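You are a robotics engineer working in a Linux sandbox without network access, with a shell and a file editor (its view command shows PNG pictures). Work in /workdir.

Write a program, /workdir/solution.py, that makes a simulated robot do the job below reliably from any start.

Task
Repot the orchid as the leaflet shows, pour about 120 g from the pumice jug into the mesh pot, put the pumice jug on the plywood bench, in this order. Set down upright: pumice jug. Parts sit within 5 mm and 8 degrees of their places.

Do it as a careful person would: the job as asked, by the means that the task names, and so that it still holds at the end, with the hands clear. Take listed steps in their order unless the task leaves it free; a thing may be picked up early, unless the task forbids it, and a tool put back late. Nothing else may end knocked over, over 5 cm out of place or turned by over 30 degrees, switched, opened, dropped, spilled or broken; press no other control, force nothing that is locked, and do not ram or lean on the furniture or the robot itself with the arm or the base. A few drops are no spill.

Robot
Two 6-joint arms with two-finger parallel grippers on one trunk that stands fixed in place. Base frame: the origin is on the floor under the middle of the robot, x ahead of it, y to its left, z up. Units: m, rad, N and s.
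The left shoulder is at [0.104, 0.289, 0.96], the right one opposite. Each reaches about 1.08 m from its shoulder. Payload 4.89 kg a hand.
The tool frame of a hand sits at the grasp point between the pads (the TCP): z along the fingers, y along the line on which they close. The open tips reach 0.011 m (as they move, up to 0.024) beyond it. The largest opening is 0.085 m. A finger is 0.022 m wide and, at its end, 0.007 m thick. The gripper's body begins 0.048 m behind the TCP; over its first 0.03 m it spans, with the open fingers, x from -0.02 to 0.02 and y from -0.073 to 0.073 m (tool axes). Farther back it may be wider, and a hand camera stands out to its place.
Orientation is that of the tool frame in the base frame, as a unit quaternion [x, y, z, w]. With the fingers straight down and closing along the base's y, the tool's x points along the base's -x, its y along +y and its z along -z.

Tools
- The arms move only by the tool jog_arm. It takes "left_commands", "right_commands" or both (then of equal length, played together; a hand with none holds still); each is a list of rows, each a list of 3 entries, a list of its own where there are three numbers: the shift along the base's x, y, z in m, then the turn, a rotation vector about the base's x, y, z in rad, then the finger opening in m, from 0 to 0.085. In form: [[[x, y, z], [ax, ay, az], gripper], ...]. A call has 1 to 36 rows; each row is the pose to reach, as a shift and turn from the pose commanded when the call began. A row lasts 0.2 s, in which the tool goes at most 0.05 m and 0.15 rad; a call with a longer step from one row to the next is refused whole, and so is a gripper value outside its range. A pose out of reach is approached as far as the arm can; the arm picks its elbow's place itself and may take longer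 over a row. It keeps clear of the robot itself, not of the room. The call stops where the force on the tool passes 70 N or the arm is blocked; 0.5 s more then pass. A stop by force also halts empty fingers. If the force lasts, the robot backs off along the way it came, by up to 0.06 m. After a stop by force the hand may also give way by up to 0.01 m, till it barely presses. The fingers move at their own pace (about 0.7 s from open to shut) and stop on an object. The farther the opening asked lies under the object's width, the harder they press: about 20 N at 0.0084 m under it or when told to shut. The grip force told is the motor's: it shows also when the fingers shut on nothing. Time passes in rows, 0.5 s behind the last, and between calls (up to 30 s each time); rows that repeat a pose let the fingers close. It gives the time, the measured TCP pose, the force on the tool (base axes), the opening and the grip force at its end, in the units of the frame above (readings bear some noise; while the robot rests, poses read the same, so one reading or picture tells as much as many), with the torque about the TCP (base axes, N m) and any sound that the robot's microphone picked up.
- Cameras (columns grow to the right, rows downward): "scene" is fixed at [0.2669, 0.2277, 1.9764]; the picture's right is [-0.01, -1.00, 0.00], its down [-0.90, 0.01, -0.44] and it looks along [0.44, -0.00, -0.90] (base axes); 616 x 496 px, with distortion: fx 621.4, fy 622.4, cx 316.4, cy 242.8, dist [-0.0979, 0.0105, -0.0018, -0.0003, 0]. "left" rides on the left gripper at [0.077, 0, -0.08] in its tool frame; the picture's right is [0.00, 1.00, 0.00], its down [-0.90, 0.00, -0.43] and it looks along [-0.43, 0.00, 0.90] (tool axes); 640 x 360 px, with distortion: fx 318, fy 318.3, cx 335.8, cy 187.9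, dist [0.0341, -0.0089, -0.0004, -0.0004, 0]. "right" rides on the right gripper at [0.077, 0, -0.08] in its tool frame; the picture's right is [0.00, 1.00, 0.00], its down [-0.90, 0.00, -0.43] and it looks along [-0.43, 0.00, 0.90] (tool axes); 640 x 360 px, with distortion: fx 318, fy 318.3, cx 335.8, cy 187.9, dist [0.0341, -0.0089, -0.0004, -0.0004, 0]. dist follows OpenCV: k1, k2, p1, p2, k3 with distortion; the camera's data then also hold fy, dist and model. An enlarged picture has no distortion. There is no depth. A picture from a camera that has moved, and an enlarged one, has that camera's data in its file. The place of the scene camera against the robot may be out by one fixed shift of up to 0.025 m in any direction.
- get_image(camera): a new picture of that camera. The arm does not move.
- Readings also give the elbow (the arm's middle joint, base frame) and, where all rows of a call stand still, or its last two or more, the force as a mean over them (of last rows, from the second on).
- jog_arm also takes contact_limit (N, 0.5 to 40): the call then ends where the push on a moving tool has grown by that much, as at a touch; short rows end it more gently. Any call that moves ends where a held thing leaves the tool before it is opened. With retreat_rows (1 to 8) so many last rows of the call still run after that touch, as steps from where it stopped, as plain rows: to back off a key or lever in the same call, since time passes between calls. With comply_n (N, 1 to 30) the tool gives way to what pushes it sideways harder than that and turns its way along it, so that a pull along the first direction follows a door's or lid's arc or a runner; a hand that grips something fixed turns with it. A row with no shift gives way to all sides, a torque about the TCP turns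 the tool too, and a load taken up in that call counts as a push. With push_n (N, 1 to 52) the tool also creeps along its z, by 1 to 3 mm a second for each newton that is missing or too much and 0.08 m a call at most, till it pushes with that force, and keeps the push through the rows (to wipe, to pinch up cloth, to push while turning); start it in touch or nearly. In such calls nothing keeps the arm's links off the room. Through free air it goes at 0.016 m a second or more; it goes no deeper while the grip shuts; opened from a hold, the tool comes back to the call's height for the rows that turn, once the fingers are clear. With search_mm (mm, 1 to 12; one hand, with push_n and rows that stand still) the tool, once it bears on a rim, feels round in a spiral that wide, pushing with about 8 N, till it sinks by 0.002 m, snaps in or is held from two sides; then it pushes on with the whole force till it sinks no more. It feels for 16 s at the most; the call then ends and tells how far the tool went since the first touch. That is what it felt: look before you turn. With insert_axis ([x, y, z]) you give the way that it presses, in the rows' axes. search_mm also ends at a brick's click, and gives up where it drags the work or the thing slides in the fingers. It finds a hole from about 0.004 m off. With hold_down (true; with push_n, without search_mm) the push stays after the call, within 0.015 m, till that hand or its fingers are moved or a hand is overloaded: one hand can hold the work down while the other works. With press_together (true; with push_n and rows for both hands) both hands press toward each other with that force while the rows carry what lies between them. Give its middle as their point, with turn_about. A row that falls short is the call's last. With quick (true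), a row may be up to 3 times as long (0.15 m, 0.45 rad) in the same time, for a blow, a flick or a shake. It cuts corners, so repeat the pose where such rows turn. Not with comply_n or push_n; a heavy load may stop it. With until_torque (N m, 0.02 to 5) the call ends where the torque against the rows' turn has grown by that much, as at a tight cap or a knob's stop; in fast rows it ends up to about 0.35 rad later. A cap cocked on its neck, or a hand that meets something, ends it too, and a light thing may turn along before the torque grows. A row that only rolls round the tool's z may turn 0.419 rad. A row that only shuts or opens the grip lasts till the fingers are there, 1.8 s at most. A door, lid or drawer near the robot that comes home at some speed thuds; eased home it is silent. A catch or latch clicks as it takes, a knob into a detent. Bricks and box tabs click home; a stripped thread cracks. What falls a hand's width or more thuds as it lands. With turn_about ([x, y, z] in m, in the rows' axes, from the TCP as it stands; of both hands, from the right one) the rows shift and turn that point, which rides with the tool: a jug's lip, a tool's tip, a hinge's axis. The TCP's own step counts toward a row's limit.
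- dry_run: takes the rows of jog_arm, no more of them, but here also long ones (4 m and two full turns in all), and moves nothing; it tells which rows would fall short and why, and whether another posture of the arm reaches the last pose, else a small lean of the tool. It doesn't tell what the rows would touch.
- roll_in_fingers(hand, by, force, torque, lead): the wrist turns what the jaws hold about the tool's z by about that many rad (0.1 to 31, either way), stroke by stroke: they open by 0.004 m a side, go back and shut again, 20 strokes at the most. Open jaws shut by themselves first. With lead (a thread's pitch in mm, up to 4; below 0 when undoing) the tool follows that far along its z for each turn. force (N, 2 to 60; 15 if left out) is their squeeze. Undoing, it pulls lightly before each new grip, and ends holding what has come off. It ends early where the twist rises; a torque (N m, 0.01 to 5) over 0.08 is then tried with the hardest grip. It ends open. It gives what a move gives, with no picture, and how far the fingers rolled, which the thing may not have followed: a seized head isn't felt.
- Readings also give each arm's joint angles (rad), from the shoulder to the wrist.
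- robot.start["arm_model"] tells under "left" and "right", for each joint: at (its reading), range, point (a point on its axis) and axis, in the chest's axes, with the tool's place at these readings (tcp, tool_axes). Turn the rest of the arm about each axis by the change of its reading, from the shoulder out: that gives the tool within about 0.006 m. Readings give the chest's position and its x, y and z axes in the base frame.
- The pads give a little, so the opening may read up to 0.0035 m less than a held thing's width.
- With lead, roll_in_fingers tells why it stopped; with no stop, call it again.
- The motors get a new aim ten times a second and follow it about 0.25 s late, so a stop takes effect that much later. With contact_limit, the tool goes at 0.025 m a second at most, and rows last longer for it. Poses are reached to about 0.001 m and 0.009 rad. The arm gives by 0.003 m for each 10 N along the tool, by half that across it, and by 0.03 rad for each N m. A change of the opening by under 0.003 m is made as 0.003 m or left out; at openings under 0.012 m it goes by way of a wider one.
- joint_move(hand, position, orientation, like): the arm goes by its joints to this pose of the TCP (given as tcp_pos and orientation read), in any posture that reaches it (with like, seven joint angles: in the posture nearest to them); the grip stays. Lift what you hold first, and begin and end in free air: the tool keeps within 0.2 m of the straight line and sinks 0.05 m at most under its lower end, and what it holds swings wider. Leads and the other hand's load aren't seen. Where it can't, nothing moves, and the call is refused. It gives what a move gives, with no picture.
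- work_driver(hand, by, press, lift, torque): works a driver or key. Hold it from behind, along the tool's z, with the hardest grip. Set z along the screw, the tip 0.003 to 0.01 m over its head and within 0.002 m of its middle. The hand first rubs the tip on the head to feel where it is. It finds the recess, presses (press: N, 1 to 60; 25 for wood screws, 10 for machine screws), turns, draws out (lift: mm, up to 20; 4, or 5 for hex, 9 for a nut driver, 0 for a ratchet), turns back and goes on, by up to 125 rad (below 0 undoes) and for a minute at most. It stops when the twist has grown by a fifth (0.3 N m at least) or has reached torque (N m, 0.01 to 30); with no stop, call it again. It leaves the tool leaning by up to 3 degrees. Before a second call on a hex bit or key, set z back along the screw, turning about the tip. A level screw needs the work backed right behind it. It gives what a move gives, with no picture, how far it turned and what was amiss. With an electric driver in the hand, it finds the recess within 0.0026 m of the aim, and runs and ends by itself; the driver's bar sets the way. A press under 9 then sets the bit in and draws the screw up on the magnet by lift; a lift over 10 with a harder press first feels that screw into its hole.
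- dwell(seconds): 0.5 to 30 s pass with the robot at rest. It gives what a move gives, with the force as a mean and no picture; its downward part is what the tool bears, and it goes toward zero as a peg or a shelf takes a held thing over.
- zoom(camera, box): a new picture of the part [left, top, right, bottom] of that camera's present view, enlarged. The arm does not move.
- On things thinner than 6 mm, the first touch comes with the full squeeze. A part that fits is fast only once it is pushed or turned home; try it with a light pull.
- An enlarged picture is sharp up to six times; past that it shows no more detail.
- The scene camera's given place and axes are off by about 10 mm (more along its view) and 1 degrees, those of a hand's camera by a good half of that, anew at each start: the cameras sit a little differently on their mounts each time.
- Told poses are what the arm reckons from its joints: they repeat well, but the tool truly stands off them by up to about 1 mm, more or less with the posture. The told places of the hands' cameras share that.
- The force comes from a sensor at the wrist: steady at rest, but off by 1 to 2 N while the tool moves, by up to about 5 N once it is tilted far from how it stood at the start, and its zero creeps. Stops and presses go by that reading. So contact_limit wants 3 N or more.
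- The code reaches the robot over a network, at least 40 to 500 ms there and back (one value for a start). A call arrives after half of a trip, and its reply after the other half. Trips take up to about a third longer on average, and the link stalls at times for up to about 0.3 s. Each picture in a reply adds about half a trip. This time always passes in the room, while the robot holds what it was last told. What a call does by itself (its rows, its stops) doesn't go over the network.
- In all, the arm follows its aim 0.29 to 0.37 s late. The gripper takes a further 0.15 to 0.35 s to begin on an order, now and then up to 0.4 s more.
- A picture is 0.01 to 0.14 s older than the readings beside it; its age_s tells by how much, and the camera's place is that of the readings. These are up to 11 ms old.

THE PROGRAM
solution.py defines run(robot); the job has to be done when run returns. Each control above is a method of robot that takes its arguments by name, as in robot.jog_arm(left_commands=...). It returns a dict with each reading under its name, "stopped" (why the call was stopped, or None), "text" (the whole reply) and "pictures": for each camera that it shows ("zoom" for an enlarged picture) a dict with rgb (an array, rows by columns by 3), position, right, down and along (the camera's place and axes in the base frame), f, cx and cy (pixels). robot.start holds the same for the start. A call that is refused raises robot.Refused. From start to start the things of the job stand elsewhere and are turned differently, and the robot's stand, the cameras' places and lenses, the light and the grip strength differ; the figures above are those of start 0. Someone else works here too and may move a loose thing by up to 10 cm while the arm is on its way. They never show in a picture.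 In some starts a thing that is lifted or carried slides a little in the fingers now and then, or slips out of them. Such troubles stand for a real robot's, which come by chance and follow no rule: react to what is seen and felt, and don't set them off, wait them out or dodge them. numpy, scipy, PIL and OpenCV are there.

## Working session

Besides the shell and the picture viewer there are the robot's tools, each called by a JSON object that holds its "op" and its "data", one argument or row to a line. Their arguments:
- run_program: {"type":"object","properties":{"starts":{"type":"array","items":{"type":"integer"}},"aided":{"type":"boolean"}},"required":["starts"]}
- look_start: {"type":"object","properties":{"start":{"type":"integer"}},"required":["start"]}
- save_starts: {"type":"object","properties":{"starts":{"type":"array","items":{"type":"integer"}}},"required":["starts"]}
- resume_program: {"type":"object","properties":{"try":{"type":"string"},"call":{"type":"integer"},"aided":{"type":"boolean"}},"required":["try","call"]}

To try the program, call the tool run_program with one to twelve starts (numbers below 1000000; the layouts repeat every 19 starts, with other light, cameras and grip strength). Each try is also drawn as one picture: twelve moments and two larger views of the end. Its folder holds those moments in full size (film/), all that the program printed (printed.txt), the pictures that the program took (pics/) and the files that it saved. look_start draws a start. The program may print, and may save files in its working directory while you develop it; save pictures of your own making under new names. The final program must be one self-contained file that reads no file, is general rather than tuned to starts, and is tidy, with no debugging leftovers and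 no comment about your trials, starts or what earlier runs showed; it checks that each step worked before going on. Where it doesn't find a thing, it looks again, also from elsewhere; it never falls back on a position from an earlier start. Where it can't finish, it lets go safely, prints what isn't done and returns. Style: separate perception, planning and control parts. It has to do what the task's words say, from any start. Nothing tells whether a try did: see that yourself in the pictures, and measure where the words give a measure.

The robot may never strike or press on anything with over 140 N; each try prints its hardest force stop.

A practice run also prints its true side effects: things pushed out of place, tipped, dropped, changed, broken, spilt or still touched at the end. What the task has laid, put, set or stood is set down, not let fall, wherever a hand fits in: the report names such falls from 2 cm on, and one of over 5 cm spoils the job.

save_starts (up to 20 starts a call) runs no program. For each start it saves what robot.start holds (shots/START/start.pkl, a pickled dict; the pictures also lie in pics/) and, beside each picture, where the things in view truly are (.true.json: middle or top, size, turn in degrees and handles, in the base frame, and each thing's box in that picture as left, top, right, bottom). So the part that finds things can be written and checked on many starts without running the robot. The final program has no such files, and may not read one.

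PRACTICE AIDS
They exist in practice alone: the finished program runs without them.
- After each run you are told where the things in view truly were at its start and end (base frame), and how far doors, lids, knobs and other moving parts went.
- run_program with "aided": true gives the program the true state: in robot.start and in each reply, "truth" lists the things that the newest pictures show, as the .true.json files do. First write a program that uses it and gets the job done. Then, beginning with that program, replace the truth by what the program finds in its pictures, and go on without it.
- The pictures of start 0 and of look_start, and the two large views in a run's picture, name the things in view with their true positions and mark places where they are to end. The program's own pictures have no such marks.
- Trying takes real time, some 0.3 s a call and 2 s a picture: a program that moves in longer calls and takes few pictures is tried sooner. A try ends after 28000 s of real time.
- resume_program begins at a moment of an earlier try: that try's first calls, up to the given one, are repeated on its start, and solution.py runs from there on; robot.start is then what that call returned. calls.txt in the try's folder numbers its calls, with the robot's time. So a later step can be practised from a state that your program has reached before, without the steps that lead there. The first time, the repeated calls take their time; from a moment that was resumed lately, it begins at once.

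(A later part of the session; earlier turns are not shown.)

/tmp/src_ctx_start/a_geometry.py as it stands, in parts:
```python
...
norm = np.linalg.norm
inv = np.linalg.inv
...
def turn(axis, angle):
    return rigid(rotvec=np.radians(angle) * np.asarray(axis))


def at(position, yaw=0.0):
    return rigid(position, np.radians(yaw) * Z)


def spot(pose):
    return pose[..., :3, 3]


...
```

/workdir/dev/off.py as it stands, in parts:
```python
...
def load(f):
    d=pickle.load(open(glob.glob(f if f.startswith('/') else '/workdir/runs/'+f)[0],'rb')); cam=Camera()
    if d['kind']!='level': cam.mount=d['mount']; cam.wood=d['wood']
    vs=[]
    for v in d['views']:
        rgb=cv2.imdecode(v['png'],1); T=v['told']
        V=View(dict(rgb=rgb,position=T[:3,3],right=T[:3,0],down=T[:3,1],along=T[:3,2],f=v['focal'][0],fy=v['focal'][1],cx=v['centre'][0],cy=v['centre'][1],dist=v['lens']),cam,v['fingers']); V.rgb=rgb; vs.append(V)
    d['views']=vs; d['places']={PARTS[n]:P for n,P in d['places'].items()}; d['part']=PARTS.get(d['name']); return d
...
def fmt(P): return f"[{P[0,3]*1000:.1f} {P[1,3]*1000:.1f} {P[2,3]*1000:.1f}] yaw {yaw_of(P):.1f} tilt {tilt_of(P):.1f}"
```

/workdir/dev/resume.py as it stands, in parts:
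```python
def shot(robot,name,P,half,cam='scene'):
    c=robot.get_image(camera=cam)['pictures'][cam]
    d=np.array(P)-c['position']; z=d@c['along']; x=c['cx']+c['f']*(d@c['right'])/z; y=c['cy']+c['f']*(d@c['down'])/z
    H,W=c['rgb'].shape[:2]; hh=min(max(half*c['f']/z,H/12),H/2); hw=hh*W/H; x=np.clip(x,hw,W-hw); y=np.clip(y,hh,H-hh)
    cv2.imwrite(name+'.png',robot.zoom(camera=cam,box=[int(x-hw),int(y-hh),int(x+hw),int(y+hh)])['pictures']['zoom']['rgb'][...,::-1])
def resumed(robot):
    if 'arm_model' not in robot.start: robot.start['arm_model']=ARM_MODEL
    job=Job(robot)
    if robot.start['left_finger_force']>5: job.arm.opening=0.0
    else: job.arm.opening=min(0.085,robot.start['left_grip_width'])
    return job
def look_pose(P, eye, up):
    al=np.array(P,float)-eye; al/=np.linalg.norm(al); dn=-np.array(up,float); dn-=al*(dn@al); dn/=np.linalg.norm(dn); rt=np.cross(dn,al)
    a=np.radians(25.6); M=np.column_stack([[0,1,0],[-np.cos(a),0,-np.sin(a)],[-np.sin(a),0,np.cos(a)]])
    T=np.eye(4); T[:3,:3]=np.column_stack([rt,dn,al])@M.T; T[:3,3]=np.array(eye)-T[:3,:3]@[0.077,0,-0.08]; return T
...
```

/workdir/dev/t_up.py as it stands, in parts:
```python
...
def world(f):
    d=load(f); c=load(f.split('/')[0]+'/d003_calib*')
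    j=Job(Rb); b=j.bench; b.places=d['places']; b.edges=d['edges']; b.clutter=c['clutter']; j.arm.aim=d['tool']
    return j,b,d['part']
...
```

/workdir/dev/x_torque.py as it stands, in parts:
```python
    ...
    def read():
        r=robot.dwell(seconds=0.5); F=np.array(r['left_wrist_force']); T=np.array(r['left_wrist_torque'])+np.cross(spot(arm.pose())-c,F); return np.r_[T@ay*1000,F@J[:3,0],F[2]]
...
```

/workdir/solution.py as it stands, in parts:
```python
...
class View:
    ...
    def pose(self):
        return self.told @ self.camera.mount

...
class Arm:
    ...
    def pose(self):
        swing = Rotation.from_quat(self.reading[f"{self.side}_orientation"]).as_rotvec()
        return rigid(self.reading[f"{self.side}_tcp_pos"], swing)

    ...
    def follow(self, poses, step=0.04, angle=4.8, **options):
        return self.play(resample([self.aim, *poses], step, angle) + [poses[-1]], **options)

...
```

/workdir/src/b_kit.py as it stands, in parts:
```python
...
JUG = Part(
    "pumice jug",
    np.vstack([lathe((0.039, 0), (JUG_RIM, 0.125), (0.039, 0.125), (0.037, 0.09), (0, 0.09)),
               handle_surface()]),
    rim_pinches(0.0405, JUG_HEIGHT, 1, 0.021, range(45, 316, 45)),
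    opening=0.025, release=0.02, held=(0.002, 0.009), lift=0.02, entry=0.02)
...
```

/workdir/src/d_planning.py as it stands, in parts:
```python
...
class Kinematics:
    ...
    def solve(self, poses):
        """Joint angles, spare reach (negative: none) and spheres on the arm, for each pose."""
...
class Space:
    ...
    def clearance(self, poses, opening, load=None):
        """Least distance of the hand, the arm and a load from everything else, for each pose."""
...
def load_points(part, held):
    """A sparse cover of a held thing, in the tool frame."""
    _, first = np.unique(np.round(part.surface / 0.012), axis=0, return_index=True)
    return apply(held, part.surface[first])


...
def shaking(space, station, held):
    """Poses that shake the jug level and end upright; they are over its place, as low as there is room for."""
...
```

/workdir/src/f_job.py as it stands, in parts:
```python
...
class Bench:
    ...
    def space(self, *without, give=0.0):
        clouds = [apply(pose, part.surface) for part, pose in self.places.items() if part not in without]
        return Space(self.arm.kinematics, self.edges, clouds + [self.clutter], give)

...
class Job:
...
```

```bash
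cd /workdir; cat src/a_geometry.py src/b_kit.py
```

```text
"""Repot an orchid and top it up with pumice.

The left arm does the work; the right one lends its camera. Poses are 4x4 matrices in the base
frame, lengths are metres and angles degrees. A thing's frame lies in the middle of its foot.
The file has five parts: geometry and the kit, perception, planning, control, and the job.
"""
from collections import Counter
from contextlib import suppress
from dataclasses import dataclass, replace
from functools import cached_property, lru_cache, partial
from itertools import islice, product

import cv2
import numpy as np
from scipy.ndimage import map_coordinates
from scipy.optimize import least_squares
from scipy.spatial import ConvexHull, cKDTree
from scipy.spatial.transform import Rotation

# ======================================================================================
# Geometry
# ======================================================================================

X, Y, Z = np.eye(3)
DOWN = np.diag([-1.0, 1.0, -1.0, 1.0])
norm = np.linalg.norm
inv = np.linalg.inv


class Failed(Exception):
    """A step did not work out; the message says what was seen or felt."""


def toward(yaw):
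    return np.array([np.cos(np.radians(yaw)), np.sin(np.radians(yaw)), 0.0])


def bearing(vector):
    return np.degrees(np.arctan2(vector[1], vector[0]))


def wrap(angle, period=360):
    return (angle + period / 2) % period - period / 2


def rigid(position=(0, 0, 0), rotvec=(0, 0, 0)):
    pose = np.eye(4)
    pose[:3, :3] = cv2.Rodrigues(np.array(rotvec, float))[0]
    pose[:3, 3] = position
    return pose


def rigids(changes):
    """Poses from rows of a shift and a rotation vector."""
    poses = np.tile(np.eye(4), (len(changes), 1, 1))
    poses[:, :3, :3] = Rotation.from_rotvec(changes[:, 3:]).as_matrix()
    poses[:, :3, 3] = changes[:, :3]
    return poses


def turn(axis, angle):
    return rigid(rotvec=np.radians(angle) * np.asarray(axis))


def at(position, yaw=0.0):
    return rigid(position, np.radians(yaw) * Z)


def spot(pose):
    return pose[..., :3, 3]


def yaw_of(pose):
    return bearing(pose[:3, 0])


def tilt_of(pose):
    return np.degrees(np.arccos(np.clip(pose[2, 2], -1, 1)))


def rotvec(start, end):
    return Rotation.from_matrix(end[:3, :3] @ start[:3, :3].T).as_rotvec()


def apply(pose, points):
    return points @ np.swapaxes(pose[..., :3, :3], -1, -2) + (
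        pose[..., None, :3, 3] if pose.ndim > 2 else pose[:3, 3])


def resample(poses, step, angle):
    """The path through the poses, without its first one, in pieces of at most step and angle."""
    out = []
    for start, end in zip(poses, poses[1:]):
        move, swing = spot(end) - spot(start), rotvec(start, end)
        count = max(1, int(np.ceil(max(norm(move) / step, np.degrees(norm(swing)) / angle))))
        for part in np.arange(1, count + 1) / count:
            pose = rigid(rotvec=swing * part) @ start
            pose[:3, 3] = spot(start) + move * part
            out.append(pose)
    return out


def line(start, end, step):
    start, end = np.array(start, float), np.array(end, float)
    return np.linspace(start, end, int(np.ceil(norm(end - start) / step)) + 1)


def circle(radius, height, count, middle=(0, 0)):
    angle = np.linspace(0, 2 * np.pi, count, endpoint=False)
    return np.c_[middle[0] + radius * np.cos(angle), middle[1] + radius * np.sin(angle),
                 np.full(count, height)]


def dashes(points):
    """Short strokes, as pairs of points, along the line through the points."""
    middles = (points[1:] + points[:-1]) / 2
    return np.stack([middles, middles + np.diff(points, axis=0) / 100], 1)


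def ring(radius, height, count, middle=(0, 0)):
    points = circle(radius, height, count, middle)
    return np.stack([points, points + (np.roll(points, -1, 0) - np.roll(points, 1, 0)) / 100], 1)


def chain(*corners, step=0.005):
    return np.vstack([dashes(line(a, b, step)) for a, b in zip(corners, corners[1:])])


def lathe(*profile, middle=(0, 0), step=0.003):
    """Points on the surface swept by a profile of (radius, height) corners."""
    return np.vstack([circle(r, z, 1 + int(2 * np.pi * r / step), middle)
                      for a, b in zip(profile, profile[1:]) for r, z in line(a, b, step)])


def block(low, high, step=0.003):
    """Points on the faces of a box."""
    axes = [line([a], [b], step)[:, 0] for a, b in zip(low, high)]
    grid = np.stack(np.meshgrid(*axes), -1).reshape(-1, 3)
    return grid[(np.isclose(grid, low) | np.isclose(grid, high)).any(1)]


# ======================================================================================
# The kit: shapes of its parts, where they belong and how they can be held
# ======================================================================================

COVER_RIM, COVER_HEIGHT = 0.0745, 0.115
MESH_RIM, MESH_HEIGHT = 0.0662, 0.105
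JUG_RIM, JUG_HEIGHT = 0.043, 0.125
HANDLE_CORNER = np.array([0.061, 0, 0.096])
SHIFT_ALLOWED, TURN_ALLOWED = 0.005, 8
GRAMS_TO_POUR, GRAMS_A_METRE = 120, 2470       # the latter: pumice in the jug, by its level
CANE_TUBE = at(0.047 * X)
GAUGE_TUBE = at(0.045 * toward(-118))
TAG_SLOT = at(0.048 * toward(118), 118)
LEAF_FAN = ((0.075, -0.029, 0.029), (0.125, -0.030, 0.030), (0.160, -0.045, 0.042),
            (0.185, -0.074, 0.073), (0.235, -0.082, 0.078), (0.252, -0.086, -0.020))


@dataclass(frozen=True)
class Grasp:
    tool: np.ndarray      # the tool in the thing's frame
    back: np.ndarray      # from there to where the open hand is clear of the thing
    cost: float = 0.0


@dataclass(frozen=True, eq=False)
class Part:
    """A thing and one way to handle it; parts of the same name stand for the same thing."""
    name: str
    surface: np.ndarray
    grasps: tuple = ()
    period: int = 360           # it is the same after a turn by this much
    opening: float = 0.0        # fingers on the way in
    squeeze: float = 0.0        # opening asked for when gripping
    release: float = 0.0        # fingers on the way out
    held: tuple = (0.0, 0.0)    # range of the opening read with the thing in the hand
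    lift: float = 0.03          # way up that frees it where it first stands
    entry: float = 0.03         # way down into its place
    early: float = 0.018        # a touch within this height over its place counts as resting there
    leans: tuple = ((0, 0),)    # how far it may lean at the foot and the top of those ways
    foot: float = 0.0           # height of its foot over the bench where it first stands
    slack: float = np.inf       # least slide in the fingers that the hand's camera can tell
    aim: float = 0.9            # share of the tolerance within which it is set, as long as that succeeds
    flat: bool = False          # it lies so flat that the fingers feel for the bench before they shut

    @property
    def height(self):
        return self.surface[:, 2].max()

    def __eq__(self, other):
        return self.name == other.name

    def __hash__(self):
        return hash(self.name)


def end_for_end(part, pose):
    return pose @ at(part.height * Z) @ turn(X, 180)


def finger_tip(opening):
    """How far the finger tips reach beyond the TCP."""
    return np.sqrt(0.057 ** 2 - (opening / 2 - 0.005) ** 2) - 0.0328


def pinch(tips, yaw, lean, reach=0.024):
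    """Tool with its finger tips at a point, closing across yaw and leaning toward it."""
    return at(tips, yaw) @ turn(Y, lean) @ DOWN @ at(-reach * Z)


def corner_pinch(corner, yaw, lean):
    """As pinch, placed by the pads' leading corner, which is the higher one."""
    return pinch(corner, yaw, lean) @ at(-np.sign(lean) * 0.011 * X)


def rim_pinches(radius, height, slope, depth, azimuths):
    grasps = []
    for azimuth, side, lean in product(azimuths, (90, -90), (0, 15, -15, 30, -30, 45, -45, 55, -55)):
        wall = turn(Z, azimuth) @ at([radius, 0, height]) @ turn(Y, slope)
        tips = (0.008 * abs(np.sin(np.radians(lean))) - depth) * Z
        grasps.append(Grasp(wall @ pinch(tips, side, lean), wall[:3, 2] * 0.045, abs(lean) / 45))
    return tuple(grasps)


def orchid_surface():
    height, left, right = np.array(LEAF_FAN).T
    rows = [block((np.interp(z, height, left), -0.014, z), (np.interp(z, height, right), 0.02, z),
                  0.004) for z in np.arange(0.075, 0.253, 0.004)]
    return np.vstack(rows + [lathe((0.022, 0.004), (0.027, 0.015), (0.027, 0.075))])


def handle_surface():
    bends = ((0.042, 0, 0.103), (0.066, 0, 0.102), (0.0745, 0, 0.093), (0.0745, 0, 0.04),
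             (0.04, 0, 0.025))
    core = np.vstack([line(a, b, 0.003) for a, b in zip(bends, bends[1:])])
    return np.vstack([core + 0.0055 * side for side in (X, -X, Y, -Y, Z, -Z)])


def along_tool(tool, way, cost=0.0):
    return Grasp(tool, -way * tool[:3, 2], cost)


def side_pinches(depth, heights, leans, azimuths=(0,)):
    """Grasps for a thing that lies with one of the azimuths up; the pads reach by depth past its axis."""
    grasps = []
    for azimuth, (rank, height), lean, side in product(azimuths, enumerate(heights), leans, (1, -1)):
        past = depth + 0.022 * min(0, np.cos(np.radians(lean)))
        tool = turn(Z, azimuth) @ corner_pinch([-past, 0, height], 90 - 90 * side, side * lean)
        grasps.append(Grasp(tool, 0.05 * toward(azimuth), rank / 4 + abs(lean - leans[0]) / 40))
    return tuple(grasps)


def handle_pinch(dip):
    """The finger tips reach to the jug's wall, which then keeps the jug from swinging far between the pads."""
    slope = np.radians(dip)
    ahead = (0.0197 - 0.011 * abs(np.sin(slope))) / np.cos(slope)
    return along_tool(pinch(HANDLE_CORNER, 180, dip - 90, 0.024 - ahead), 0.045)


COVER = Part("cover pot", np.vstack([lathe((0.05, 0.008), (0.07, 0.115), (COVER_RIM, 0.115)),
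                                     lathe((COVER_RIM, 0.115), (0.055, 0), step=0.005)]), period=15)
OLD_POT = Part("old pot", lathe((0.03, 0), (0.038, 0.07), (0.044, 0.072)))
HOLDER = Part("holder", block((-0.02, -0.075, 0), (0.02, 0.075, 0.035)))
RISER = Part(
    "riser", lathe((0.043, 0), (0.043, 0.02), (0.047, 0.02), (0.047, 0)),
    tuple(Grasp(pinch([0.025, 0, 0.012], 180, lean), 0.05 * Z, abs(lean - 13) / 3) for lean in (13, 11, 15)),
    period=60, opening=0.016, release=0.013, held=(0.0015, 0.0045), entry=0.12, slack=0.002)
MESH = Part(
    "mesh pot",
    np.vstack([lathe((0.045, 0), (0.06, 0.105), (MESH_RIM, 0.105), (0.063, 0.098), (0.047, 0))]
              + [lathe((r, 0.105), (r, 0.055), middle=spot(tube))
                 for tube, r in ((CANE_TUBE, 0.0073), (GAUGE_TUBE, 0.01), (TAG_SLOT, 0.01))]),
    rim_pinches(0.0597, MESH_HEIGHT, 9, 0.013, (45, 60, 75, 160, 180, 200, 285, 300, 315)),
    opening=0.024, release=0.016, held=(0.002, 0.007), entry=0.105, slack=0.001, aim=0.55)
CONE = Part(
    "air cone", lathe((0.024, 0), (0.024, 0.004), (0.0115, 0.004), (0.0115, 0.035), (0.004, 0.048)),
    tuple(along_tool(pinch(0.027 * Z, 0, lean, 0.023), 0.06, abs(lean) / 30)
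          for lean in (0, 20, -20, 40, -40)),
    period=15, opening=0.04, squeeze=0.012, release=0.027, held=(0.018, 0.026), entry=0.115, slack=0.003)
ORCHID = Part(
    "orchid", orchid_surface(),
    tuple(Grasp(at([0.015, 0, 0.2]) @ turn(Y, lean) @ turn(Z, yaw) @ DOWN, 0.08 * Z, lean / 6)
          for lean in (0, 8, 16) for yaw in (0, 180)),
    opening=0.08, squeeze=0.016, release=0.045, held=(0.022, 0.032), lift=0.105, entry=0.135, early=0.028,
    leans=((0, 0), (0, 5), (0, 9), (2, 11), (4, 13), (6, 15)), foot=0.004, slack=0.02, aim=0.55)
CANE = Part(
    "cane", lathe((0.0035, 0), (0.0035, 0.2), (0, 0.2)),
    tuple(Grasp(pinch([-0.006 * np.sin(np.radians(lean)), 0, 0.175], 0, lean), 0.045 * Z,
                abs(lean) / 30) for lean in (0, 10, 20, 30, -10, -20, -30)),
    period=15, opening=0.03, release=0.016, held=(0.004, 0.009), lift=0.045, entry=0.06, early=0.028,
    foot=0.006)
GAUGE = Part(
    "gauge", lathe((0.006, 0), (0.006, 0.091), (0, 0.091)),
    tuple(along_tool(corner_pinch([-past * np.sign(lean), 0, 0.076], 0, lean), 0.045,
                     abs(abs(lean) - 25) / 30 + 400 * (0.006 - past))
          for lean in (25, 35, -25, -35) for past in (0.006, 0.004)),
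    period=15, opening=0.03, squeeze=0.004, release=0.02, held=(0.009, 0.014), lift=0.045, entry=0.06,
    foot=0.006)
TAG = Part(
    "name tag", block((-0.001, -0.009, 0), (0.001, 0.009, 0.09), 0.002),
    tuple(along_tool(corner_pinch(0.077 * Z - 0.002 * Y, side * 90, side * lean), 0.04,
                     abs(lean - 35) / 30) for side in (1, -1) for lean in (25, 35, 45, 55)),
    opening=0.018, release=0.01, held=(0.0008, 0.0035), lift=0.045, entry=0.05, foot=0.006)
JUG = Part(
    "pumice jug",
    np.vstack([lathe((0.039, 0), (JUG_RIM, 0.125), (0.039, 0.125), (0.037, 0.09), (0, 0.09)),
               handle_surface()]),
    rim_pinches(0.0405, JUG_HEIGHT, 1, 0.021, range(45, 316, 45)),
    opening=0.025, release=0.02, held=(0.002, 0.009), lift=0.02, entry=0.02)
JUG_BY_HANDLE = Part(
    "pumice jug", JUG.surface, tuple(handle_pinch(dip) for dip in (20, 15, 10, 5, 0, -5, -10, -15)),
    opening=0.04, release=0.04, held=(0.008, 0.013), entry=0.04, early=0.035)

RODS = (CANE, GAUGE, TAG)
# Further ways to handle things that have fallen over.
PICKED_UP = {
    CONE: (replace(CONE, grasps=side_pinches(0.007, (0.025,), (54, 62, 45, 85, 105))),),
    ORCHID: (replace(ORCHID, grasps=side_pinches(0.016, (0.036,), (70, 60, 80, 95), range(0, 360, 20)),
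                     squeeze=0.035, release=0.075, held=(0.039, 0.062), lift=0.11, leans=((0, 0),), slack=np.inf),),
    CANE: (replace(CANE, grasps=side_pinches(0.002, (0.11, 0.14, 0.17), (70, 80, 60, 90, 50, 115)),
                   opening=0.022, flat=True),),
    GAUGE: (replace(GAUGE, grasps=side_pinches(0.0045, (0.066, 0.05), (60, 70, 50, 80, 40, 95, 115)), flat=True),),
    TAG: (replace(TAG, grasps=side_pinches(-0.0005, (0.064, 0.05, 0.08, 0.025), (76, 86, 64, 54, 105)), period=180,
                  opening=0.03, squeeze=0.011, release=0.026, held=(0.014, 0.02), flat=True),
          replace(TAG, grasps=side_pinches(0.002, (0.07,), (50, 60, 70, 80), (90,)), period=180))}

# The leaflet's steps: each part, what it goes into, and its place in the frame of that.
SEATS = {RISER: (COVER, at(0.008 * Z, 90)),
         MESH: (COVER, at(0.028 * Z)),
         CONE: (MESH, at(0.004 * Z, -62)),
         ORCHID: (MESH, at(0.004 * Z, -90)),
         CANE: (MESH, CANE_TUBE @ at(0.064 * Z)),
         GAUGE: (MESH, GAUGE_TUBE @ at(0.064 * Z)),
         TAG: (MESH, TAG_SLOT @ at(0.074 * Z))}
```

```bash
cd /workdir/dev; cat off.py t_up.py | head -70; cat ../build.sh; cat resume.py | head -30
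```

```text
import sys,glob,pickle,os,time
os.environ['OMP_NUM_THREADS']='1'
src=''.join(open(f).read() for f in sorted(glob.glob('/workdir/src/[a-f]_*.py')))
import types
mod=types.ModuleType('sol'); sys.modules['sol']=mod; exec(compile(src,'sol','exec'),mod.__dict__); mod.log=lambda *a:None
globals().update({k:v for k,v in mod.__dict__.items() if not k.startswith('__')})
np.set_printoptions(precision=1,suppress=True,linewidth=200)
PARTS={p.name:p for p in (COVER,OLD_POT,HOLDER,RISER,MESH,CONE,ORCHID,CANE,GAUGE,TAG,JUG)}
def load(f):
    d=pickle.load(open(glob.glob(f if f.startswith('/') else '/workdir/runs/'+f)[0],'rb')); cam=Camera()
    if d['kind']!='level': cam.mount=d['mount']; cam.wood=d['wood']
    vs=[]
    for v in d['views']:
        rgb=cv2.imdecode(v['png'],1); T=v['told']
        V=View(dict(rgb=rgb,position=T[:3,3],right=T[:3,0],down=T[:3,1],along=T[:3,2],f=v['focal'][0],fy=v['focal'][1],cx=v['centre'][0],cy=v['centre'][1],dist=v['lens']),cam,v['fingers']); V.rgb=rgb; vs.append(V)
    d['views']=vs; d['places']={PARTS[n]:P for n,P in d['places'].items()}; d['part']=PARTS.get(d['name']); return d
def draw(view,items,k=1):
    im=cv2.resize(view.rgb[...,::-1],None,fx=k,fy=k,interpolation=cv2.INTER_CUBIC).copy()
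    for looks,P,col in items:
        for x,y in view.project(outline(looks,P[None],view)[0][:,0]): cv2.circle(im,(int((x+.5)*k),int((y+.5)*k)),1,col,-1)
    return im
def fmt(P): return f"[{P[0,3]*1000:.1f} {P[1,3]*1000:.1f} {P[2,3]*1000:.1f}] yaw {yaw_of(P):.1f} tilt {tilt_of(P):.1f}"
from off import *
START=pickle.load(open('/workdir/shots/0/start.pkl','rb'))
class Rb: start=START
def world(f):
    d=load(f); c=load(f.split('/')[0]+'/d003_calib*')
    j=Job(Rb); b=j.bench; b.places=d['places']; b.edges=d['edges']; b.clutter=c['clutter']; j.arm.aim=d['tool']
    return j,b,d['part']
def why(b,part,handled,pose):
    sp=b.space(part); itself=Space(sp.arm,sp.bench,[apply(pose,part.surface)])
    nob=Space(sp.arm,np.array([0.3,2,0]),[sp.tree.data]); onlyb=Space(sp.arm,sp.bench,[np.zeros((1,3))])
    itself.bench=np.array([0.3,2,0])
    rows=[]
    for t in range(0,360,handled.period):
      for k,g in enumerate(handled.grasps):
        T=pose@turn(Z,t)@g.tool
        if T[2,2]>-0.0: continue
        out=np.array([at(s*(pose@turn(Z,t))[:3,:3]@g.back)@T for s in np.linspace(0,1,5)])
        rows.append((t,k,180-tilt_of(T),sp.strain(out),*[s.clearance(out,handled.opening).min()*1000 for s in (onlyb,nob,itself)]))
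    rows=np.array(rows); rows=rows[np.argsort(-np.minimum(rows[:,4],rows[:,5])+1000*~np.isfinite(rows[:,3]))]
    print('turn k tooltilt strain bench others itself'); print(rows[:3])
if __name__=='__main__':
  for f in sys.argv[1:]:
    j,b,part=world(f); pose=b.places[part]; print('==',f,fmt(pose),'edges',b.edges*1000)
    for h in PICKED_UP[part]:
        print('cost',taking_cost(b.space(part),h,pose)); why(b,part,h,pose)
        seat=b.seat(part)
        goals=[(at(spot(pose)),0)] if part in RODS else bench_goals(b.space(part),part,seat,range(0,360,45))
        print('goals',len(goals),[int(np.isfinite(plan_end(b.space(part),h,g,h.entry,h.release)[0]).sum()) for g,_ in goals+[(seat,0)]])
#!/bin/bash
cd /workdir; cat src/[a-f]_*.py > solution.py
for f in "$@"; do grep -v "^from lay\|^sys.path" dev/$f.py >> solution.py; done
python3 -c "import ast;ast.parse(open('/workdir/solution.py').read())"

def shot(robot,name,P,half,cam='scene'):
    c=robot.get_image(camera=cam)['pictures'][cam]
    d=np.array(P)-c['position']; z=d@c['along']; x=c['cx']+c['f']*(d@c['right'])/z; y=c['cy']+c['f']*(d@c['down'])/z
    H,W=c['rgb'].shape[:2]; hh=min(max(half*c['f']/z,H/12),H/2); hw=hh*W/H; x=np.clip(x,hw,W-hw); y=np.clip(y,hh,H-hh)
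    cv2.imwrite(name+'.png',robot.zoom(camera=cam,box=[int(x-hw),int(y-hh),int(x+hw),int(y+hh)])['pictures']['zoom']['rgb'][...,::-1])
def resumed(robot):
    if 'arm_model' not in robot.start: robot.start['arm_model']=ARM_MODEL
    job=Job(robot)
    if robot.start['left_finger_force']>5: job.arm.opening=0.0
    else: job.arm.opening=min(0.085,robot.start['left_grip_width'])
    return job
def look_pose(P, eye, up):
    al=np.array(P,float)-eye; al/=np.linalg.norm(al); dn=-np.array(up,float); dn-=al*(dn@al); dn/=np.linalg.norm(dn); rt=np.cross(dn,al)
    a=np.radians(25.6); M=np.column_stack([[0,1,0],[-np.cos(a),0,-np.sin(a)],[-np.sin(a),0,np.cos(a)]])
    T=np.eye(4); T[:3,:3]=np.column_stack([rt,dn,al])@M.T; T[:3,3]=np.array(eye)-T[:3,:3]@[0.077,0,-0.08]; return T
ARM_MODEL={'left': {'at': [0.01257, 0.13736, 0.0, 1.43169, 1.56853, 1.57045, 0.01292], 'range': [[-2.96706, 2.96706], [-1.65806, 1.95477], [0.0, 0.0], [0.03491, 2.86234], [-1.15192, 4.76475], [-2.96706, 2.96706], [-3.05433, 3.05433]], 'point': [[0.06, 0.42, 0.0], [0.0583, 0.282, 0.0], [0.0583, 0.282, 0.0], [0.1181, 0.4123, 0.421], [0.51, 0.4074, 0.4217], [0.5085, 0.2804, 0.4217], [0.6084, 0.2791, 0.3216]], 'axis': [[0.0, 0.0, -1.0], [0.0125, 0.9999, 0.0], [0.0, 0.0, 0.0], [0.0125, 0.9999, 0.0], [-0.0125, -0.9999, 0.0], [0.9999, -0.0125, -0.0005], [0.0006, 0.0004, 1.0]], 'slides': [False, False, False, False, False, False, False], 'tcp': [0.6083, 0.279, 0.1796], 'tool_axes': [[-1.0, -0.0004, 0.0006], [-0.0004, 1.0, -0.0004], [-0.0006, -0.0004, -1.0]]}, 'right': {'at': [0.16877, 0.00925, 0.0, 1.39853, 1.40813, 1.57149, 0.17017], 'range': [[-2.96706, 2.96706], [-1.65806, 1.95477], [0.0, 0.0], [0.03491, 2.86234], [-1.15192, 4.76475], [-2.96706, 2.96706], [-3.05433, 3.05433]], 'point': [[0.06, -0.42, 0.0], [0.0368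, -0.284, 0.0], [0.0368, -0.284, 0.0], [0.0627, -0.4124, 0.425], [0.444, -0.3474, 0.4885], [0.4227, -0.2222, 0.4885], [0.5213, -0.2055, 0.3886]], 'axis': [[0.0, 0.0, 1.0], [-0.168, 0.9858, 0.0], [0.0, 0.0, 0.0], [-0.168, 0.9858, 0.0], [0.168, -0.9858, 0.0], [-0.9858, -0.168, -0.0003], [0.0004, -0.0007, -1.0]], 'slides': [False, False, False, False, False, False, False], 'tcp': [0.5214, -0.2056, 0.2465], 'tool_axes': [[-1.0, 0.0014, -0.0004], [0.0014, 1.0, -0.0007], [0.0004, -0.0007, -1.0]]}}
```

View /workdir/runs/065_start237/film/10_1132s.png

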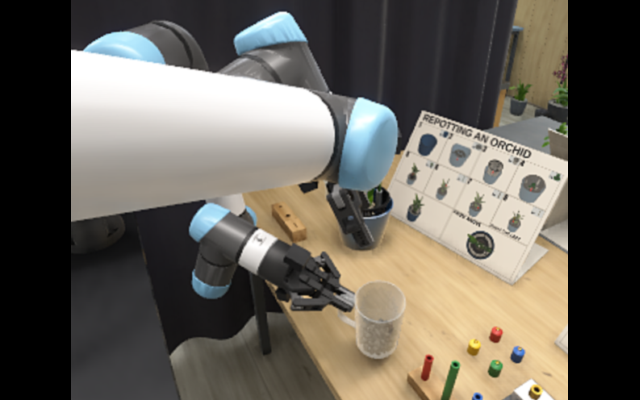

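```bash
cd /workdir/dev; cat > t_237.py <<'E'
from t_up import *
j,b,_=world('065_start237/d054_side*')
d=load('065_start237/d054_side*'); held=d['held']
st=b.places[JUG]; print(fmt(st), b.edges)
sp=b.space(JUG)
sh=shaking(sp,st,held)
tools=sh@inv(held)
for T,J in zip(tools,sh):
    q,sp_,balls=j.arm.kinematics.solve(T)
    print(fmt(T),'jug',fmt(J),'q',np.degrees(q),'clr',sp.clearance(T[None],0.012,load_points(JUG,held))*1000)
T=tools[1]; print(j.arm.kinematics.solve(T)[2]*1000)
T=tools[5]; print(j.arm.kinematics.solve(T)[2]*1000)
E
python3 t_237.py
```

```text
[533.5 -158.3 739.7] yaw 128.8 tilt 0.0 [0.4 0.5 0.7]
[493.0 -102.8 871.5] yaw -170.4 tilt 103.5 jug [496.1 -188.4 782.6] yaw 128.8 tilt 30.0 q [ 28.4  52.5 118.2 245.1  60.2  23. ] clr [19.2]
[494.9 -101.3 869.1] yaw -159.1 tilt 97.7 jug [468.7 -210.5 817.7] yaw 128.8 tilt 60.0 q [ 25.2  57.  114.7 251.7  50.8  54.6] clr [19.2]
[494.9 -101.3 869.1] yaw -159.1 tilt 97.7 jug [468.7 -210.5 817.7] yaw 128.8 tilt 60.0 q [ 25.2  57.  114.7 251.7  50.8  54.6] clr [19.2]
[493.0 -102.8 871.5] yaw -170.4 tilt 103.5 jug [496.1 -188.4 782.6] yaw 128.8 tilt 30.0 q [ 28.4  52.5 118.2 245.1  60.2  23. ] clr [19.2]
[490.5 -104.9 872.4] yaw 128.8 tilt 105.6 jug [533.5 -158.3 769.7] yaw 128.8 tilt 0.0 q [ 32.9  50.9 119.3 243.7  72.4  -5.1] clr [25.7]
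[487.6 -107.2 871.3] yaw 66.0 tilt 103.1 jug [574.2 -125.6 785.2] yaw 128.8 tilt 33.0 q [ 38.   53.  117.5 247.5  85.6 -35. ] clr [20.1]
[487.6 -107.2 871.3] yaw 66.0 tilt 103.1 jug [574.2 -125.6 785.2] yaw 128.8 tilt 33.0 q [ 38.   53.  117.5 247.5  85.6 -35. ] clr [20.1]
[490.5 -104.9 872.4] yaw 128.8 tilt 105.6 jug [533.5 -158.3 769.7] yaw 128.8 tilt 0.0 q [ 32.9  50.9 119.3 243.7  72.4  -5.1] clr [25.7]
[[ 384.4  133.6  904.4]
 [ 394.7  114.8  913.5]
 [ 384.9  119.4  852.4]
 [ 375.2  124.   791.4]
 [ 383.   135.7  803.3]
 [ 402.1  176.5  803.3]
 [ 421.3  217.2  803.3]
 [ 442.5  262.4  803.3]
 [ 428.9  246.7  842.1]
 [ 423.1  249.5  885.7]
 [ 417.3  252.2  929.3]
 [ 411.6  254.9  973. ]
 [ 405.8  257.6 1016.6]
 [ 400.   260.3 1060.2]
 [ 394.3  263.  1103.9]
 [ 388.5  265.7 1147.5]
 [ 382.7  268.4 1191.2]]
[[ 299.4   65.2  930.6]
 [ 315.9   50.4  937.7]
 [ 304.9   59.1  877.3]
 [ 293.8   67.7  816.9]
 [ 304.5   77.   828.7]
 [ 332.2  112.5  828.7]
 [ 359.9  148.   828.7]
 [ 390.6  187.4  828.7]
 [ 373.3  175.6  867.4]
 [ 367.6  180.   910.9]
 [ 361.9  184.5  954.4]
 [ 356.2  188.9  997.9]
 [ 350.5  193.4 1041.4]
 [ 344.8  197.8 1084.9]
 [ 339.1  202.2 1128.4]
 [ 333.4  206.7 1171.9]
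 [ 327.7  211.1 1215.4]]
```

```bash
cd /workdir; cp solution.py /tmp/trace_build.py; cat > dev/r237.py <<'E'
def run(robot):
    for k,v in robot.start.items():
        if k not in ('pictures','arm_model','truth'): print(k,v)
    job=resumed(robot)
    print(job.arm.kinematics.solve(job.arm.pose()))
    cv2.imwrite('scene.png',robot.get_image(camera='scene')['pictures']['scene']['rgb'][...,::-1])
    shot(robot,'z1',[0.43,0.24,0.8],0.2)
    job.watcher.follow([look_pose([0.43,0.24,0.78],np.array([0.62,-0.3,1.0]),Z)])
    r=robot.get_image(camera='right')['pictures']['right']
    cv2.imwrite('right.png',r['rgb'][...,::-1])
    import pickle; pickle.dump(r,open('right.pkl','wb'))
E
./build.sh resume r237
```

```text
(no output)
```

{"op": "resume_program", "data": {
  "try": "065_start237",
  "call": 278
}}

```text
start 237: the program crashed; ended at 972 s after 0 calls; force stops 0; side effects: rp jug tipped; rp jug is still touched; picture: runs/066_start237/film.png
truly, at the start (base frame, m): pot riser middle [0.504, 0.096, 0.75], turned -126.0 degrees; mesh pot middle [0.7, -0.133, 0.793], turned 71.0 degrees; air cone middle [0.461, 0.234, 0.764], turned 88.0 degrees; potbound orchid middle [0.724, 0.372, 0.869], turned -97.0 degrees; green cane middle [0.538, 0.348, 0.846], turned -90.0 degrees; water level gauge middle [0.535, 0.301, 0.791], turned -90.0 degrees; yellow name tag middle [0.536, 0.251, 0.791], turned -90.0 degrees; pumice jug middle [0.511, -0.156, 0.803], turned 167.0 degrees; plywood bench top [0.76, -0.179, 0.74], turned -90.0 degrees; green riser middle [0.55, -0.306, 0.807], turned -90.0 degrees; red riser middle [0.55, -0.254, 0.784], turned -90.0 degrees; blue riser middle [0.55, -0.358, 0.799], turned -90.0 degrees; yellow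 riser middle [0.55, -0.41, 0.792], turned -90.0 degrees
truly, at the end (base frame, m): pot riser middle [0.68, 0.162, 0.758], turned -150.0 degrees; mesh pot middle [0.68, 0.161, 0.821], turned -92.0 degrees; air cone middle [0.681, 0.161, 0.796], turned 88.0 degrees; potbound orchid middle [0.683, 0.165, 0.902], turned -92.0 degrees; green cane middle [0.727, 0.16, 0.932], turned -71.0 degrees; water level gauge middle [0.657, 0.121, 0.877], turned -92.0 degrees; yellow name tag middle [0.659, 0.203, 0.887], turned -154.0 degrees; pumice jug middle [0.499, -0.161, 0.861], turned 129.0 degrees; plywood bench top [0.76, -0.179, 0.74], turned -90.0 degrees; red riser middle [0.55, -0.254, 0.784], turned -90.0 degrees; green riser middle [0.55, -0.306, 0.807], turned -90.0 degrees; yellow mist nozzle middle [0.68, -0.244, 0.755], turned -90.0 degrees; blue riser middle [0.55, -0.358, 0.799], turned -90.0 degrees; green mist nozzle middle [0.68, -0.299, 0.755], turned -90.0 degrees; glazed cover pot middle [0.68, 0.161, 0.798], turned -90.0 degrees; blue mist nozzle middle [0.74, -0.299, 0.755], turned -90.0 degrees
.368, 0.2649, 1.2081]
right_tcp_pos: [0.5999, -0.4203, 1.2]
right_orientation: [0.665, -0.664, -0.241, -0.242]
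right_wrist_force: [-0.5, -0.1, -1.5]
right_wrist_torque: [0.07, -0.04, -0.02]
right_grip_width: 0.0852
right_finger_force: 0.1
right_joint angles: [-0.522, 0.15, 0.0, 1.309, 1.065, 0.979, -2.215]
right_elbow: [0.1189, -0.4458, 1.3802]
left joints allow a turn about the tool's z of: [3.84, -2.094]
the left forearm leant on something, up to 37 N
chest position: [0.0001, 0.0, 0.96]
chest axes: [[1.0, 0.0, 0.0], [0.0, 1.0, 0.0], [0.0, 0.0, 1.0]]
hardest press of base, trunk or arm so far: 72 N
stops so far: 2
stopped in row 10 (left hand): the arm was blocked (forearm on something outside); the commanded pose is now the measured one
time 971.5
left_tcp_pos [0.493, -0.1015, 0.8832]
left_orientation [0.047, 0.757, -0.569, 0.319]
left_wrist_force [-3.2, -2.5, -2.4]
left_wrist_torque [0.01, -0.1, 0.51]
left_grip_width 0.0108
left_finger_force 37.8
left_joint angles [0.445, 0.948, 0.0, 2.028, 4.355, 0.904, 0.88]
left_elbow [0.368, 0.2649, 1.2081]
right_tcp_pos [0.5999, -0.4203, 1.2]
right_orientation [0.665, -0.664, -0.241, -0.242]
right_wrist_force [-0.5, -0.1, -1.5]
right_wrist_torque [0.07, -0.04, -0.02]
right_grip_width 0.0852
right_finger_force 0.1
right_joint angles [-0.522, 0.15, 0.0, 1.309, 1.065, 0.979, -2.215]
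right_elbow [0.1189, -0.4458, 1.3802]
left joints allow a turn about the tool's z of [3.84, -2.094]
the left forearm leant on something, up to 37 N 
chest position [0.0001, 0.0, 0.96]
chest axes [[1.0, 0.0, 0.0], [0.0, 1.0, 0.0], [0.0, 0.0, 1.0]]
hardest press of base, trunk or arm so far 72 N
stops so far 2
stopped in row 10 (left hand) the arm was blocked (forearm on something outside); the commanded pose is now the measured one
Traceback (most recent call last):
  File "solution.py", line 1868, in run
    job=resumed(robot)
  File "solution.py", line 1856, in resumed
    job=Job(robot)
  File "solution.py", line 1817, in __init__
    self.arm, self.watcher = Arm(robot, "left"), Arm(robot, "right")
                             ~~~^^^^^^^^^^^^^^^
  File "solution.py", line 1270, in __init__
    self.finder = View(robot.start["pictures"][side], self.camera)
                       ~~~~~~~~~~~~~~~~~~~~~~~^^^^^^
KeyError: 'left'
```

```bash
cd /workdir; python3 - <<'E'
s=open('dev/resume.py').read()
s=s.replace("    job=Job(robot)\n","    for side in ('left','right'):\n        if side not in robot.start['pictures']: robot.start['pictures'][side]=robot.get_image(camera=side)['pictures'][side]\n    job=Job(robot)\n",1)
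open('dev/resume.py','w').write(s)
s=open('dev/r237.py').read()
s=s.replace("    for k,v in robot.start.items():\n        if k not in ('pictures','arm_model','truth'): print(k,v)\n","")
open('dev/r237.py','w').write(s)
E
./build.sh resume r237
```

```text
(no output)
```

{"op": "resume_program", "data": {
  "try": "065_start237",
  "call": 278
}}

```text
start 237: the program ran to its end; ended at 984 s after 8 calls; force stops 0; side effects: rp jug tipped; rp jug is still touched; picture: runs/067_start237/film.png
truly, at the start (base frame, m): pot riser middle [0.504, 0.096, 0.75], turned -126.0 degrees; mesh pot middle [0.7, -0.133, 0.793], turned 71.0 degrees; air cone middle [0.461, 0.234, 0.764], turned 88.0 degrees; potbound orchid middle [0.724, 0.372, 0.869], turned -97.0 degrees; green cane middle [0.538, 0.348, 0.846], turned -90.0 degrees; water level gauge middle [0.535, 0.301, 0.791], turned -90.0 degrees; yellow name tag middle [0.536, 0.251, 0.791], turned -90.0 degrees; pumice jug middle [0.511, -0.156, 0.803], turned 167.0 degrees; plywood bench top [0.76, -0.179, 0.74], turned -90.0 degrees; green riser middle [0.55, -0.306, 0.807], turned -90.0 degrees; red riser middle [0.55, -0.254, 0.784], turned -90.0 degrees; blue riser middle [0.55, -0.358, 0.799], turned -90.0 degrees; yellow riser middle [0.55, -0.41, 0.792], turned -90.0 degrees
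truly, at the end (base frame, m): mesh pot middle [0.68, 0.161, 0.821], turned -92.0 degrees; potbound orchid middle [0.683, 0.165, 0.902], turned -92.0 degrees; green cane middle [0.727, 0.16, 0.932], turned -71.0 degrees; water level gauge middle [0.657, 0.121, 0.877], turned -92.0 degrees; yellow name tag middle [0.659, 0.203, 0.887], turned -154.0 degrees; pumice jug middle [0.499, -0.161, 0.861], turned 129.0 degrees; plywood bench top [0.76, -0.179, 0.74], turned -90.0 degrees; red riser middle [0.55, -0.254, 0.784], turned -90.0 degrees; green riser middle [0.55, -0.306, 0.807], turned -90.0 degrees; blue riser middle [0.55, -0.358, 0.799], turned -90.0 degrees; yellow mist nozzle middle [0.68, -0.244, 0.755], turned -90.0 degrees; green mist nozzle middle [0.68, -0.299, 0.755], turned -90.0 degrees; red mist nozzle middle [0.74, -0.244, 0.755], turned -90.0 degrees; yellow riser middle [0.55, -0.41, 0.792], turned -90.0 degrees; blue mist nozzle middle [0.74, -0.299, 0.755], turned -90.0 degrees; pressure gauge middle [0.55, -0.462, 0.771], turned -90.0 degrees
(array([0.44599227, 0.94818834, 2.02806614, 4.35547112, 0.90394761,
       0.87842368]), np.float64(0.07185577687325942), array([[0.38053811, 0.13193201, 0.92240926],
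       [0.39118243, 0.11313126, 0.93119733],
       [0.38053178, 0.11822357, 0.87033164],
       [0.36988113, 0.12331587, 0.80946595],
       [0.37799644, 0.13499612, 0.82123742],
       [0.39740734, 0.17559436, 0.82123742],
       [0.41681824, 0.2161926 , 0.82123742],
       [0.4383859 , 0.26130176, 0.82123742],
       [0.42393915, 0.24604061, 0.85989624],
       [0.41739201, 0.24917094, 0.90338742],
       [0.41084487, 0.25230127, 0.94687859],
       [0.40429773, 0.2554316 , 0.99036977],
       [0.39775058, 0.25856193, 1.03386094],
       [0.39120344, 0.26169226, 1.07735212],
       [0.3846563 , 0.2648226 , 1.1208433 ],
       [0.37810916, 0.26795293, 1.16433447],
       [0.37156201, 0.27108326, 1.20782565]]))
```

```bash
cd /workdir/runs/067_start237; python3 -c "
import cv2,numpy as np
a=[cv2.imread(f) for f in ('z1.png','right.png')]
print([x.shape for x in a])
a=[cv2.resize(x,None,fx=900/x.shape[1],fy=900/x.shape[1],interpolation=cv2.INTER_CUBIC) for x in a]
cv2.imwrite('/workdir/dev/o.png',np.vstack(a))"
```

```text
[(500, 616, 3), (360, 640, 3)]
```

View /workdir/dev/o.png

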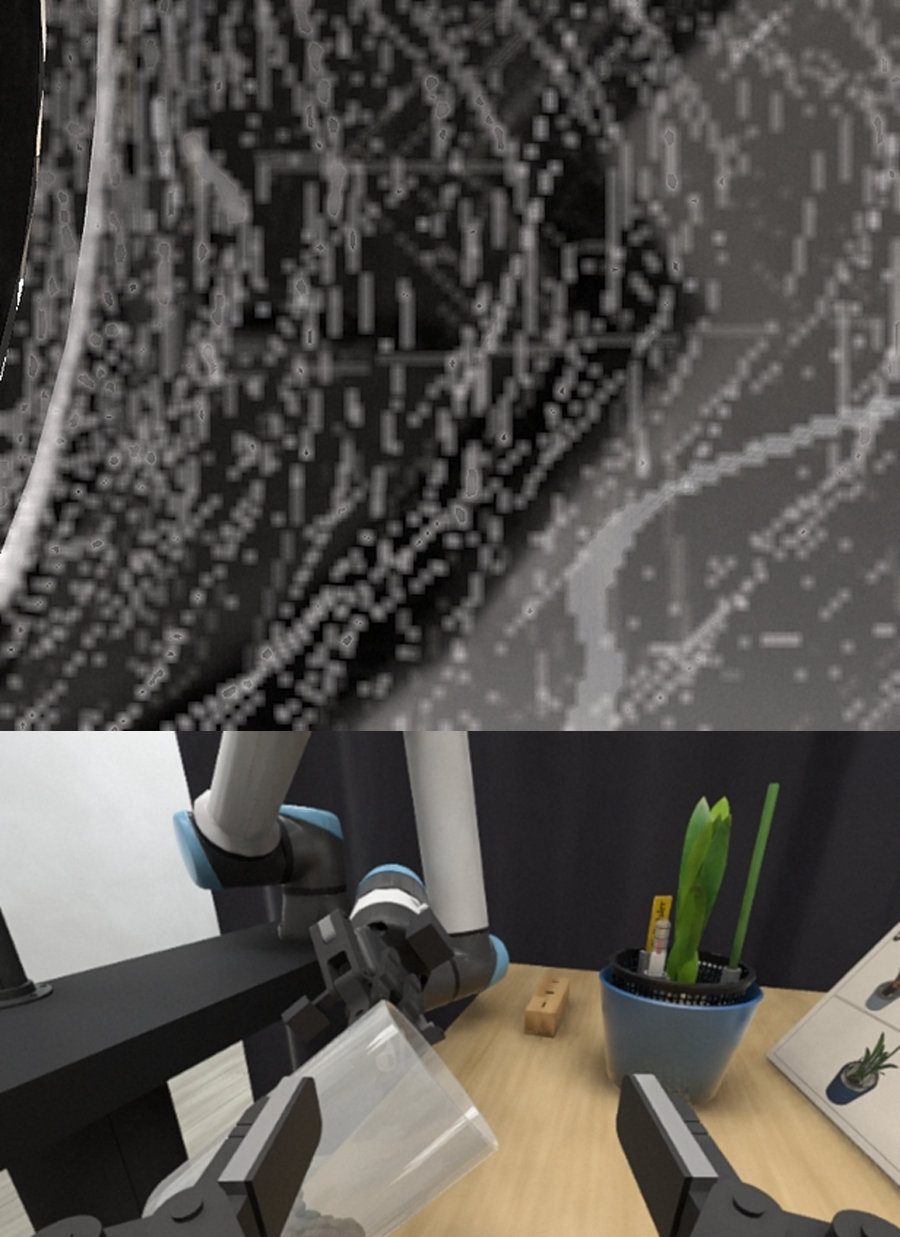

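```bash
cd /workdir; cat > dev/r237.py <<'E'
def run(robot):
    np.set_printoptions(precision=1,suppress=True,linewidth=200)
    job=resumed(robot); arm=job.arm; K=arm.kinematics
    T0=arm.pose(); arm.follow([at(0.06*Z)@T0])
    axis=np.cross(T0[:3,2],Z); axis/=norm(axis)
    T1=at(spot(T0))@turn(axis,14)@at(-spot(T0))@T0
    def put(x,y,z,T=T1):
        for _ in range(6):
            w=K.solve(T)[2][7]; T=at(np.array([x,y,z])-w)@T
        return T
    for x,y in ((0.44,0.26),(0.41,0.24),(0.385,0.22),(0.36,0.2)):
        z=0.85; arm.follow([put(x,y,0.87),put(x,y,z)],0.01)
        while z>0.745:
            z-=0.003; arm.follow([put(x,y,z)])
            t=arm.reading['text']
            if 'leant' in t or arm.reading['stopped'] or norm(spot(arm.pose())-spot(arm.aim))>0.0025:
                b=K.solve(arm.pose())[2]*1000
                print(x,y,'z',round(z,3),'ball7',b[7],'ball3',b[3],'ball4',b[4],'fore',b[8],b[-1],[l for l in t.split('\n') if 'leant' in l or 'stopped' in l],(spot(arm.pose())-spot(arm.aim))*1000); break
        else: print(x,y,'free')
        arm.follow([put(x,y,0.87)],0.01)
E
./build.sh resume r237
```

```text
(no output)
```

{"op": "resume_program", "data": {
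  "try": "065_start237",
  "call": 278
}}

```text
start 237: the program ran to its end; ended at 1088 s after 77 calls; force stops 0; side effects: rp jug tipped; rp jug is still touched; picture: runs/068_start237/film.png
truly, at the start (base frame, m): pot riser middle [0.504, 0.096, 0.75], turned -126.0 degrees; mesh pot middle [0.7, -0.133, 0.793], turned 71.0 degrees; air cone middle [0.461, 0.234, 0.764], turned 88.0 degrees; potbound orchid middle [0.724, 0.372, 0.869], turned -97.0 degrees; green cane middle [0.538, 0.348, 0.846], turned -90.0 degrees; water level gauge middle [0.535, 0.301, 0.791], turned -90.0 degrees; yellow name tag middle [0.536, 0.251, 0.791], turned -90.0 degrees; pumice jug middle [0.511, -0.156, 0.803], turned 167.0 degrees; plywood bench top [0.76, -0.179, 0.74], turned -90.0 degrees; green riser middle [0.55, -0.306, 0.807], turned -90.0 degrees; red riser middle [0.55, -0.254, 0.784], turned -90.0 degrees; blue riser middle [0.55, -0.358, 0.799], turned -90.0 degrees; yellow riser middle [0.55, -0.41, 0.792], turned -90.0 degrees
truly, at the end (base frame, m): mesh pot middle [0.68, 0.161, 0.821], turned -92.0 degrees; potbound orchid middle [0.683, 0.165, 0.902], turned -92.0 degrees; green cane middle [0.727, 0.16, 0.932], turned -71.0 degrees; water level gauge middle [0.657, 0.121, 0.877], turned -92.0 degrees; yellow name tag middle [0.659, 0.203, 0.887], turned -154.0 degrees; pumice jug middle [0.368, -0.194, 0.987], turned 129.0 degrees; plywood bench top [0.76, -0.179, 0.74], turned -90.0 degrees; red riser middle [0.55, -0.254, 0.784], turned -90.0 degrees; green riser middle [0.55, -0.306, 0.807], turned -90.0 degrees; blue riser middle [0.55, -0.358, 0.799], turned -90.0 degrees; yellow riser middle [0.55, -0.41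, 0.792], turned -90.0 degrees; yellow mist nozzle middle [0.68, -0.244, 0.755], turned -90.0 degrees; pressure gauge middle [0.55, -0.462, 0.771], turned -90.0 degrees; green mist nozzle middle [0.68, -0.299, 0.755], turned -90.0 degrees
0.44 0.26 z 0.808 ball7 [439.1 259.7 809. ] ball3 [373.6 120.3 797.1] ball4 [378.4 133.6 809. ] fore [425.2 244.2 847.7] [ 378.2  266.9 1196.6] ['the left forearm leant on something, up to 10 N'] [-0.4  0.1  1. ]
0.41 0.24 z 0.805 ball7 [410.3 240.  807.6] ball3 [334.3 106.1 795.7] ball4 [340.1 118.9 807.6] fore [396.8 224.8 846.5] [ 365.   243.2 1197.4] ['the left forearm leant on something, up to 49 N'] [0.4 0.2 3. ]
0.385 0.22 z 0.79 ball7 [384.8 219.7 791.9] ball3 [298.2  92.3 780. ] ball4 [305.1 104.5 791.9] fore [371.8 204.3 831.1] [ 357.4  214.3 1183.4] ['the left forearm leant on something, up to 9 N'] [ 0.6 -0.6  0.6]
0.36 0.2 z 0.799 ball7 [359.9 199.1 805.1] ball3 [262.9  79.5 793.2] ball4 [270.9  91.  805.1] fore [345.7 184.9 844.3] [ 332.6  195.6 1196.6] [] [ 1.2 -1.5  3.5]
```

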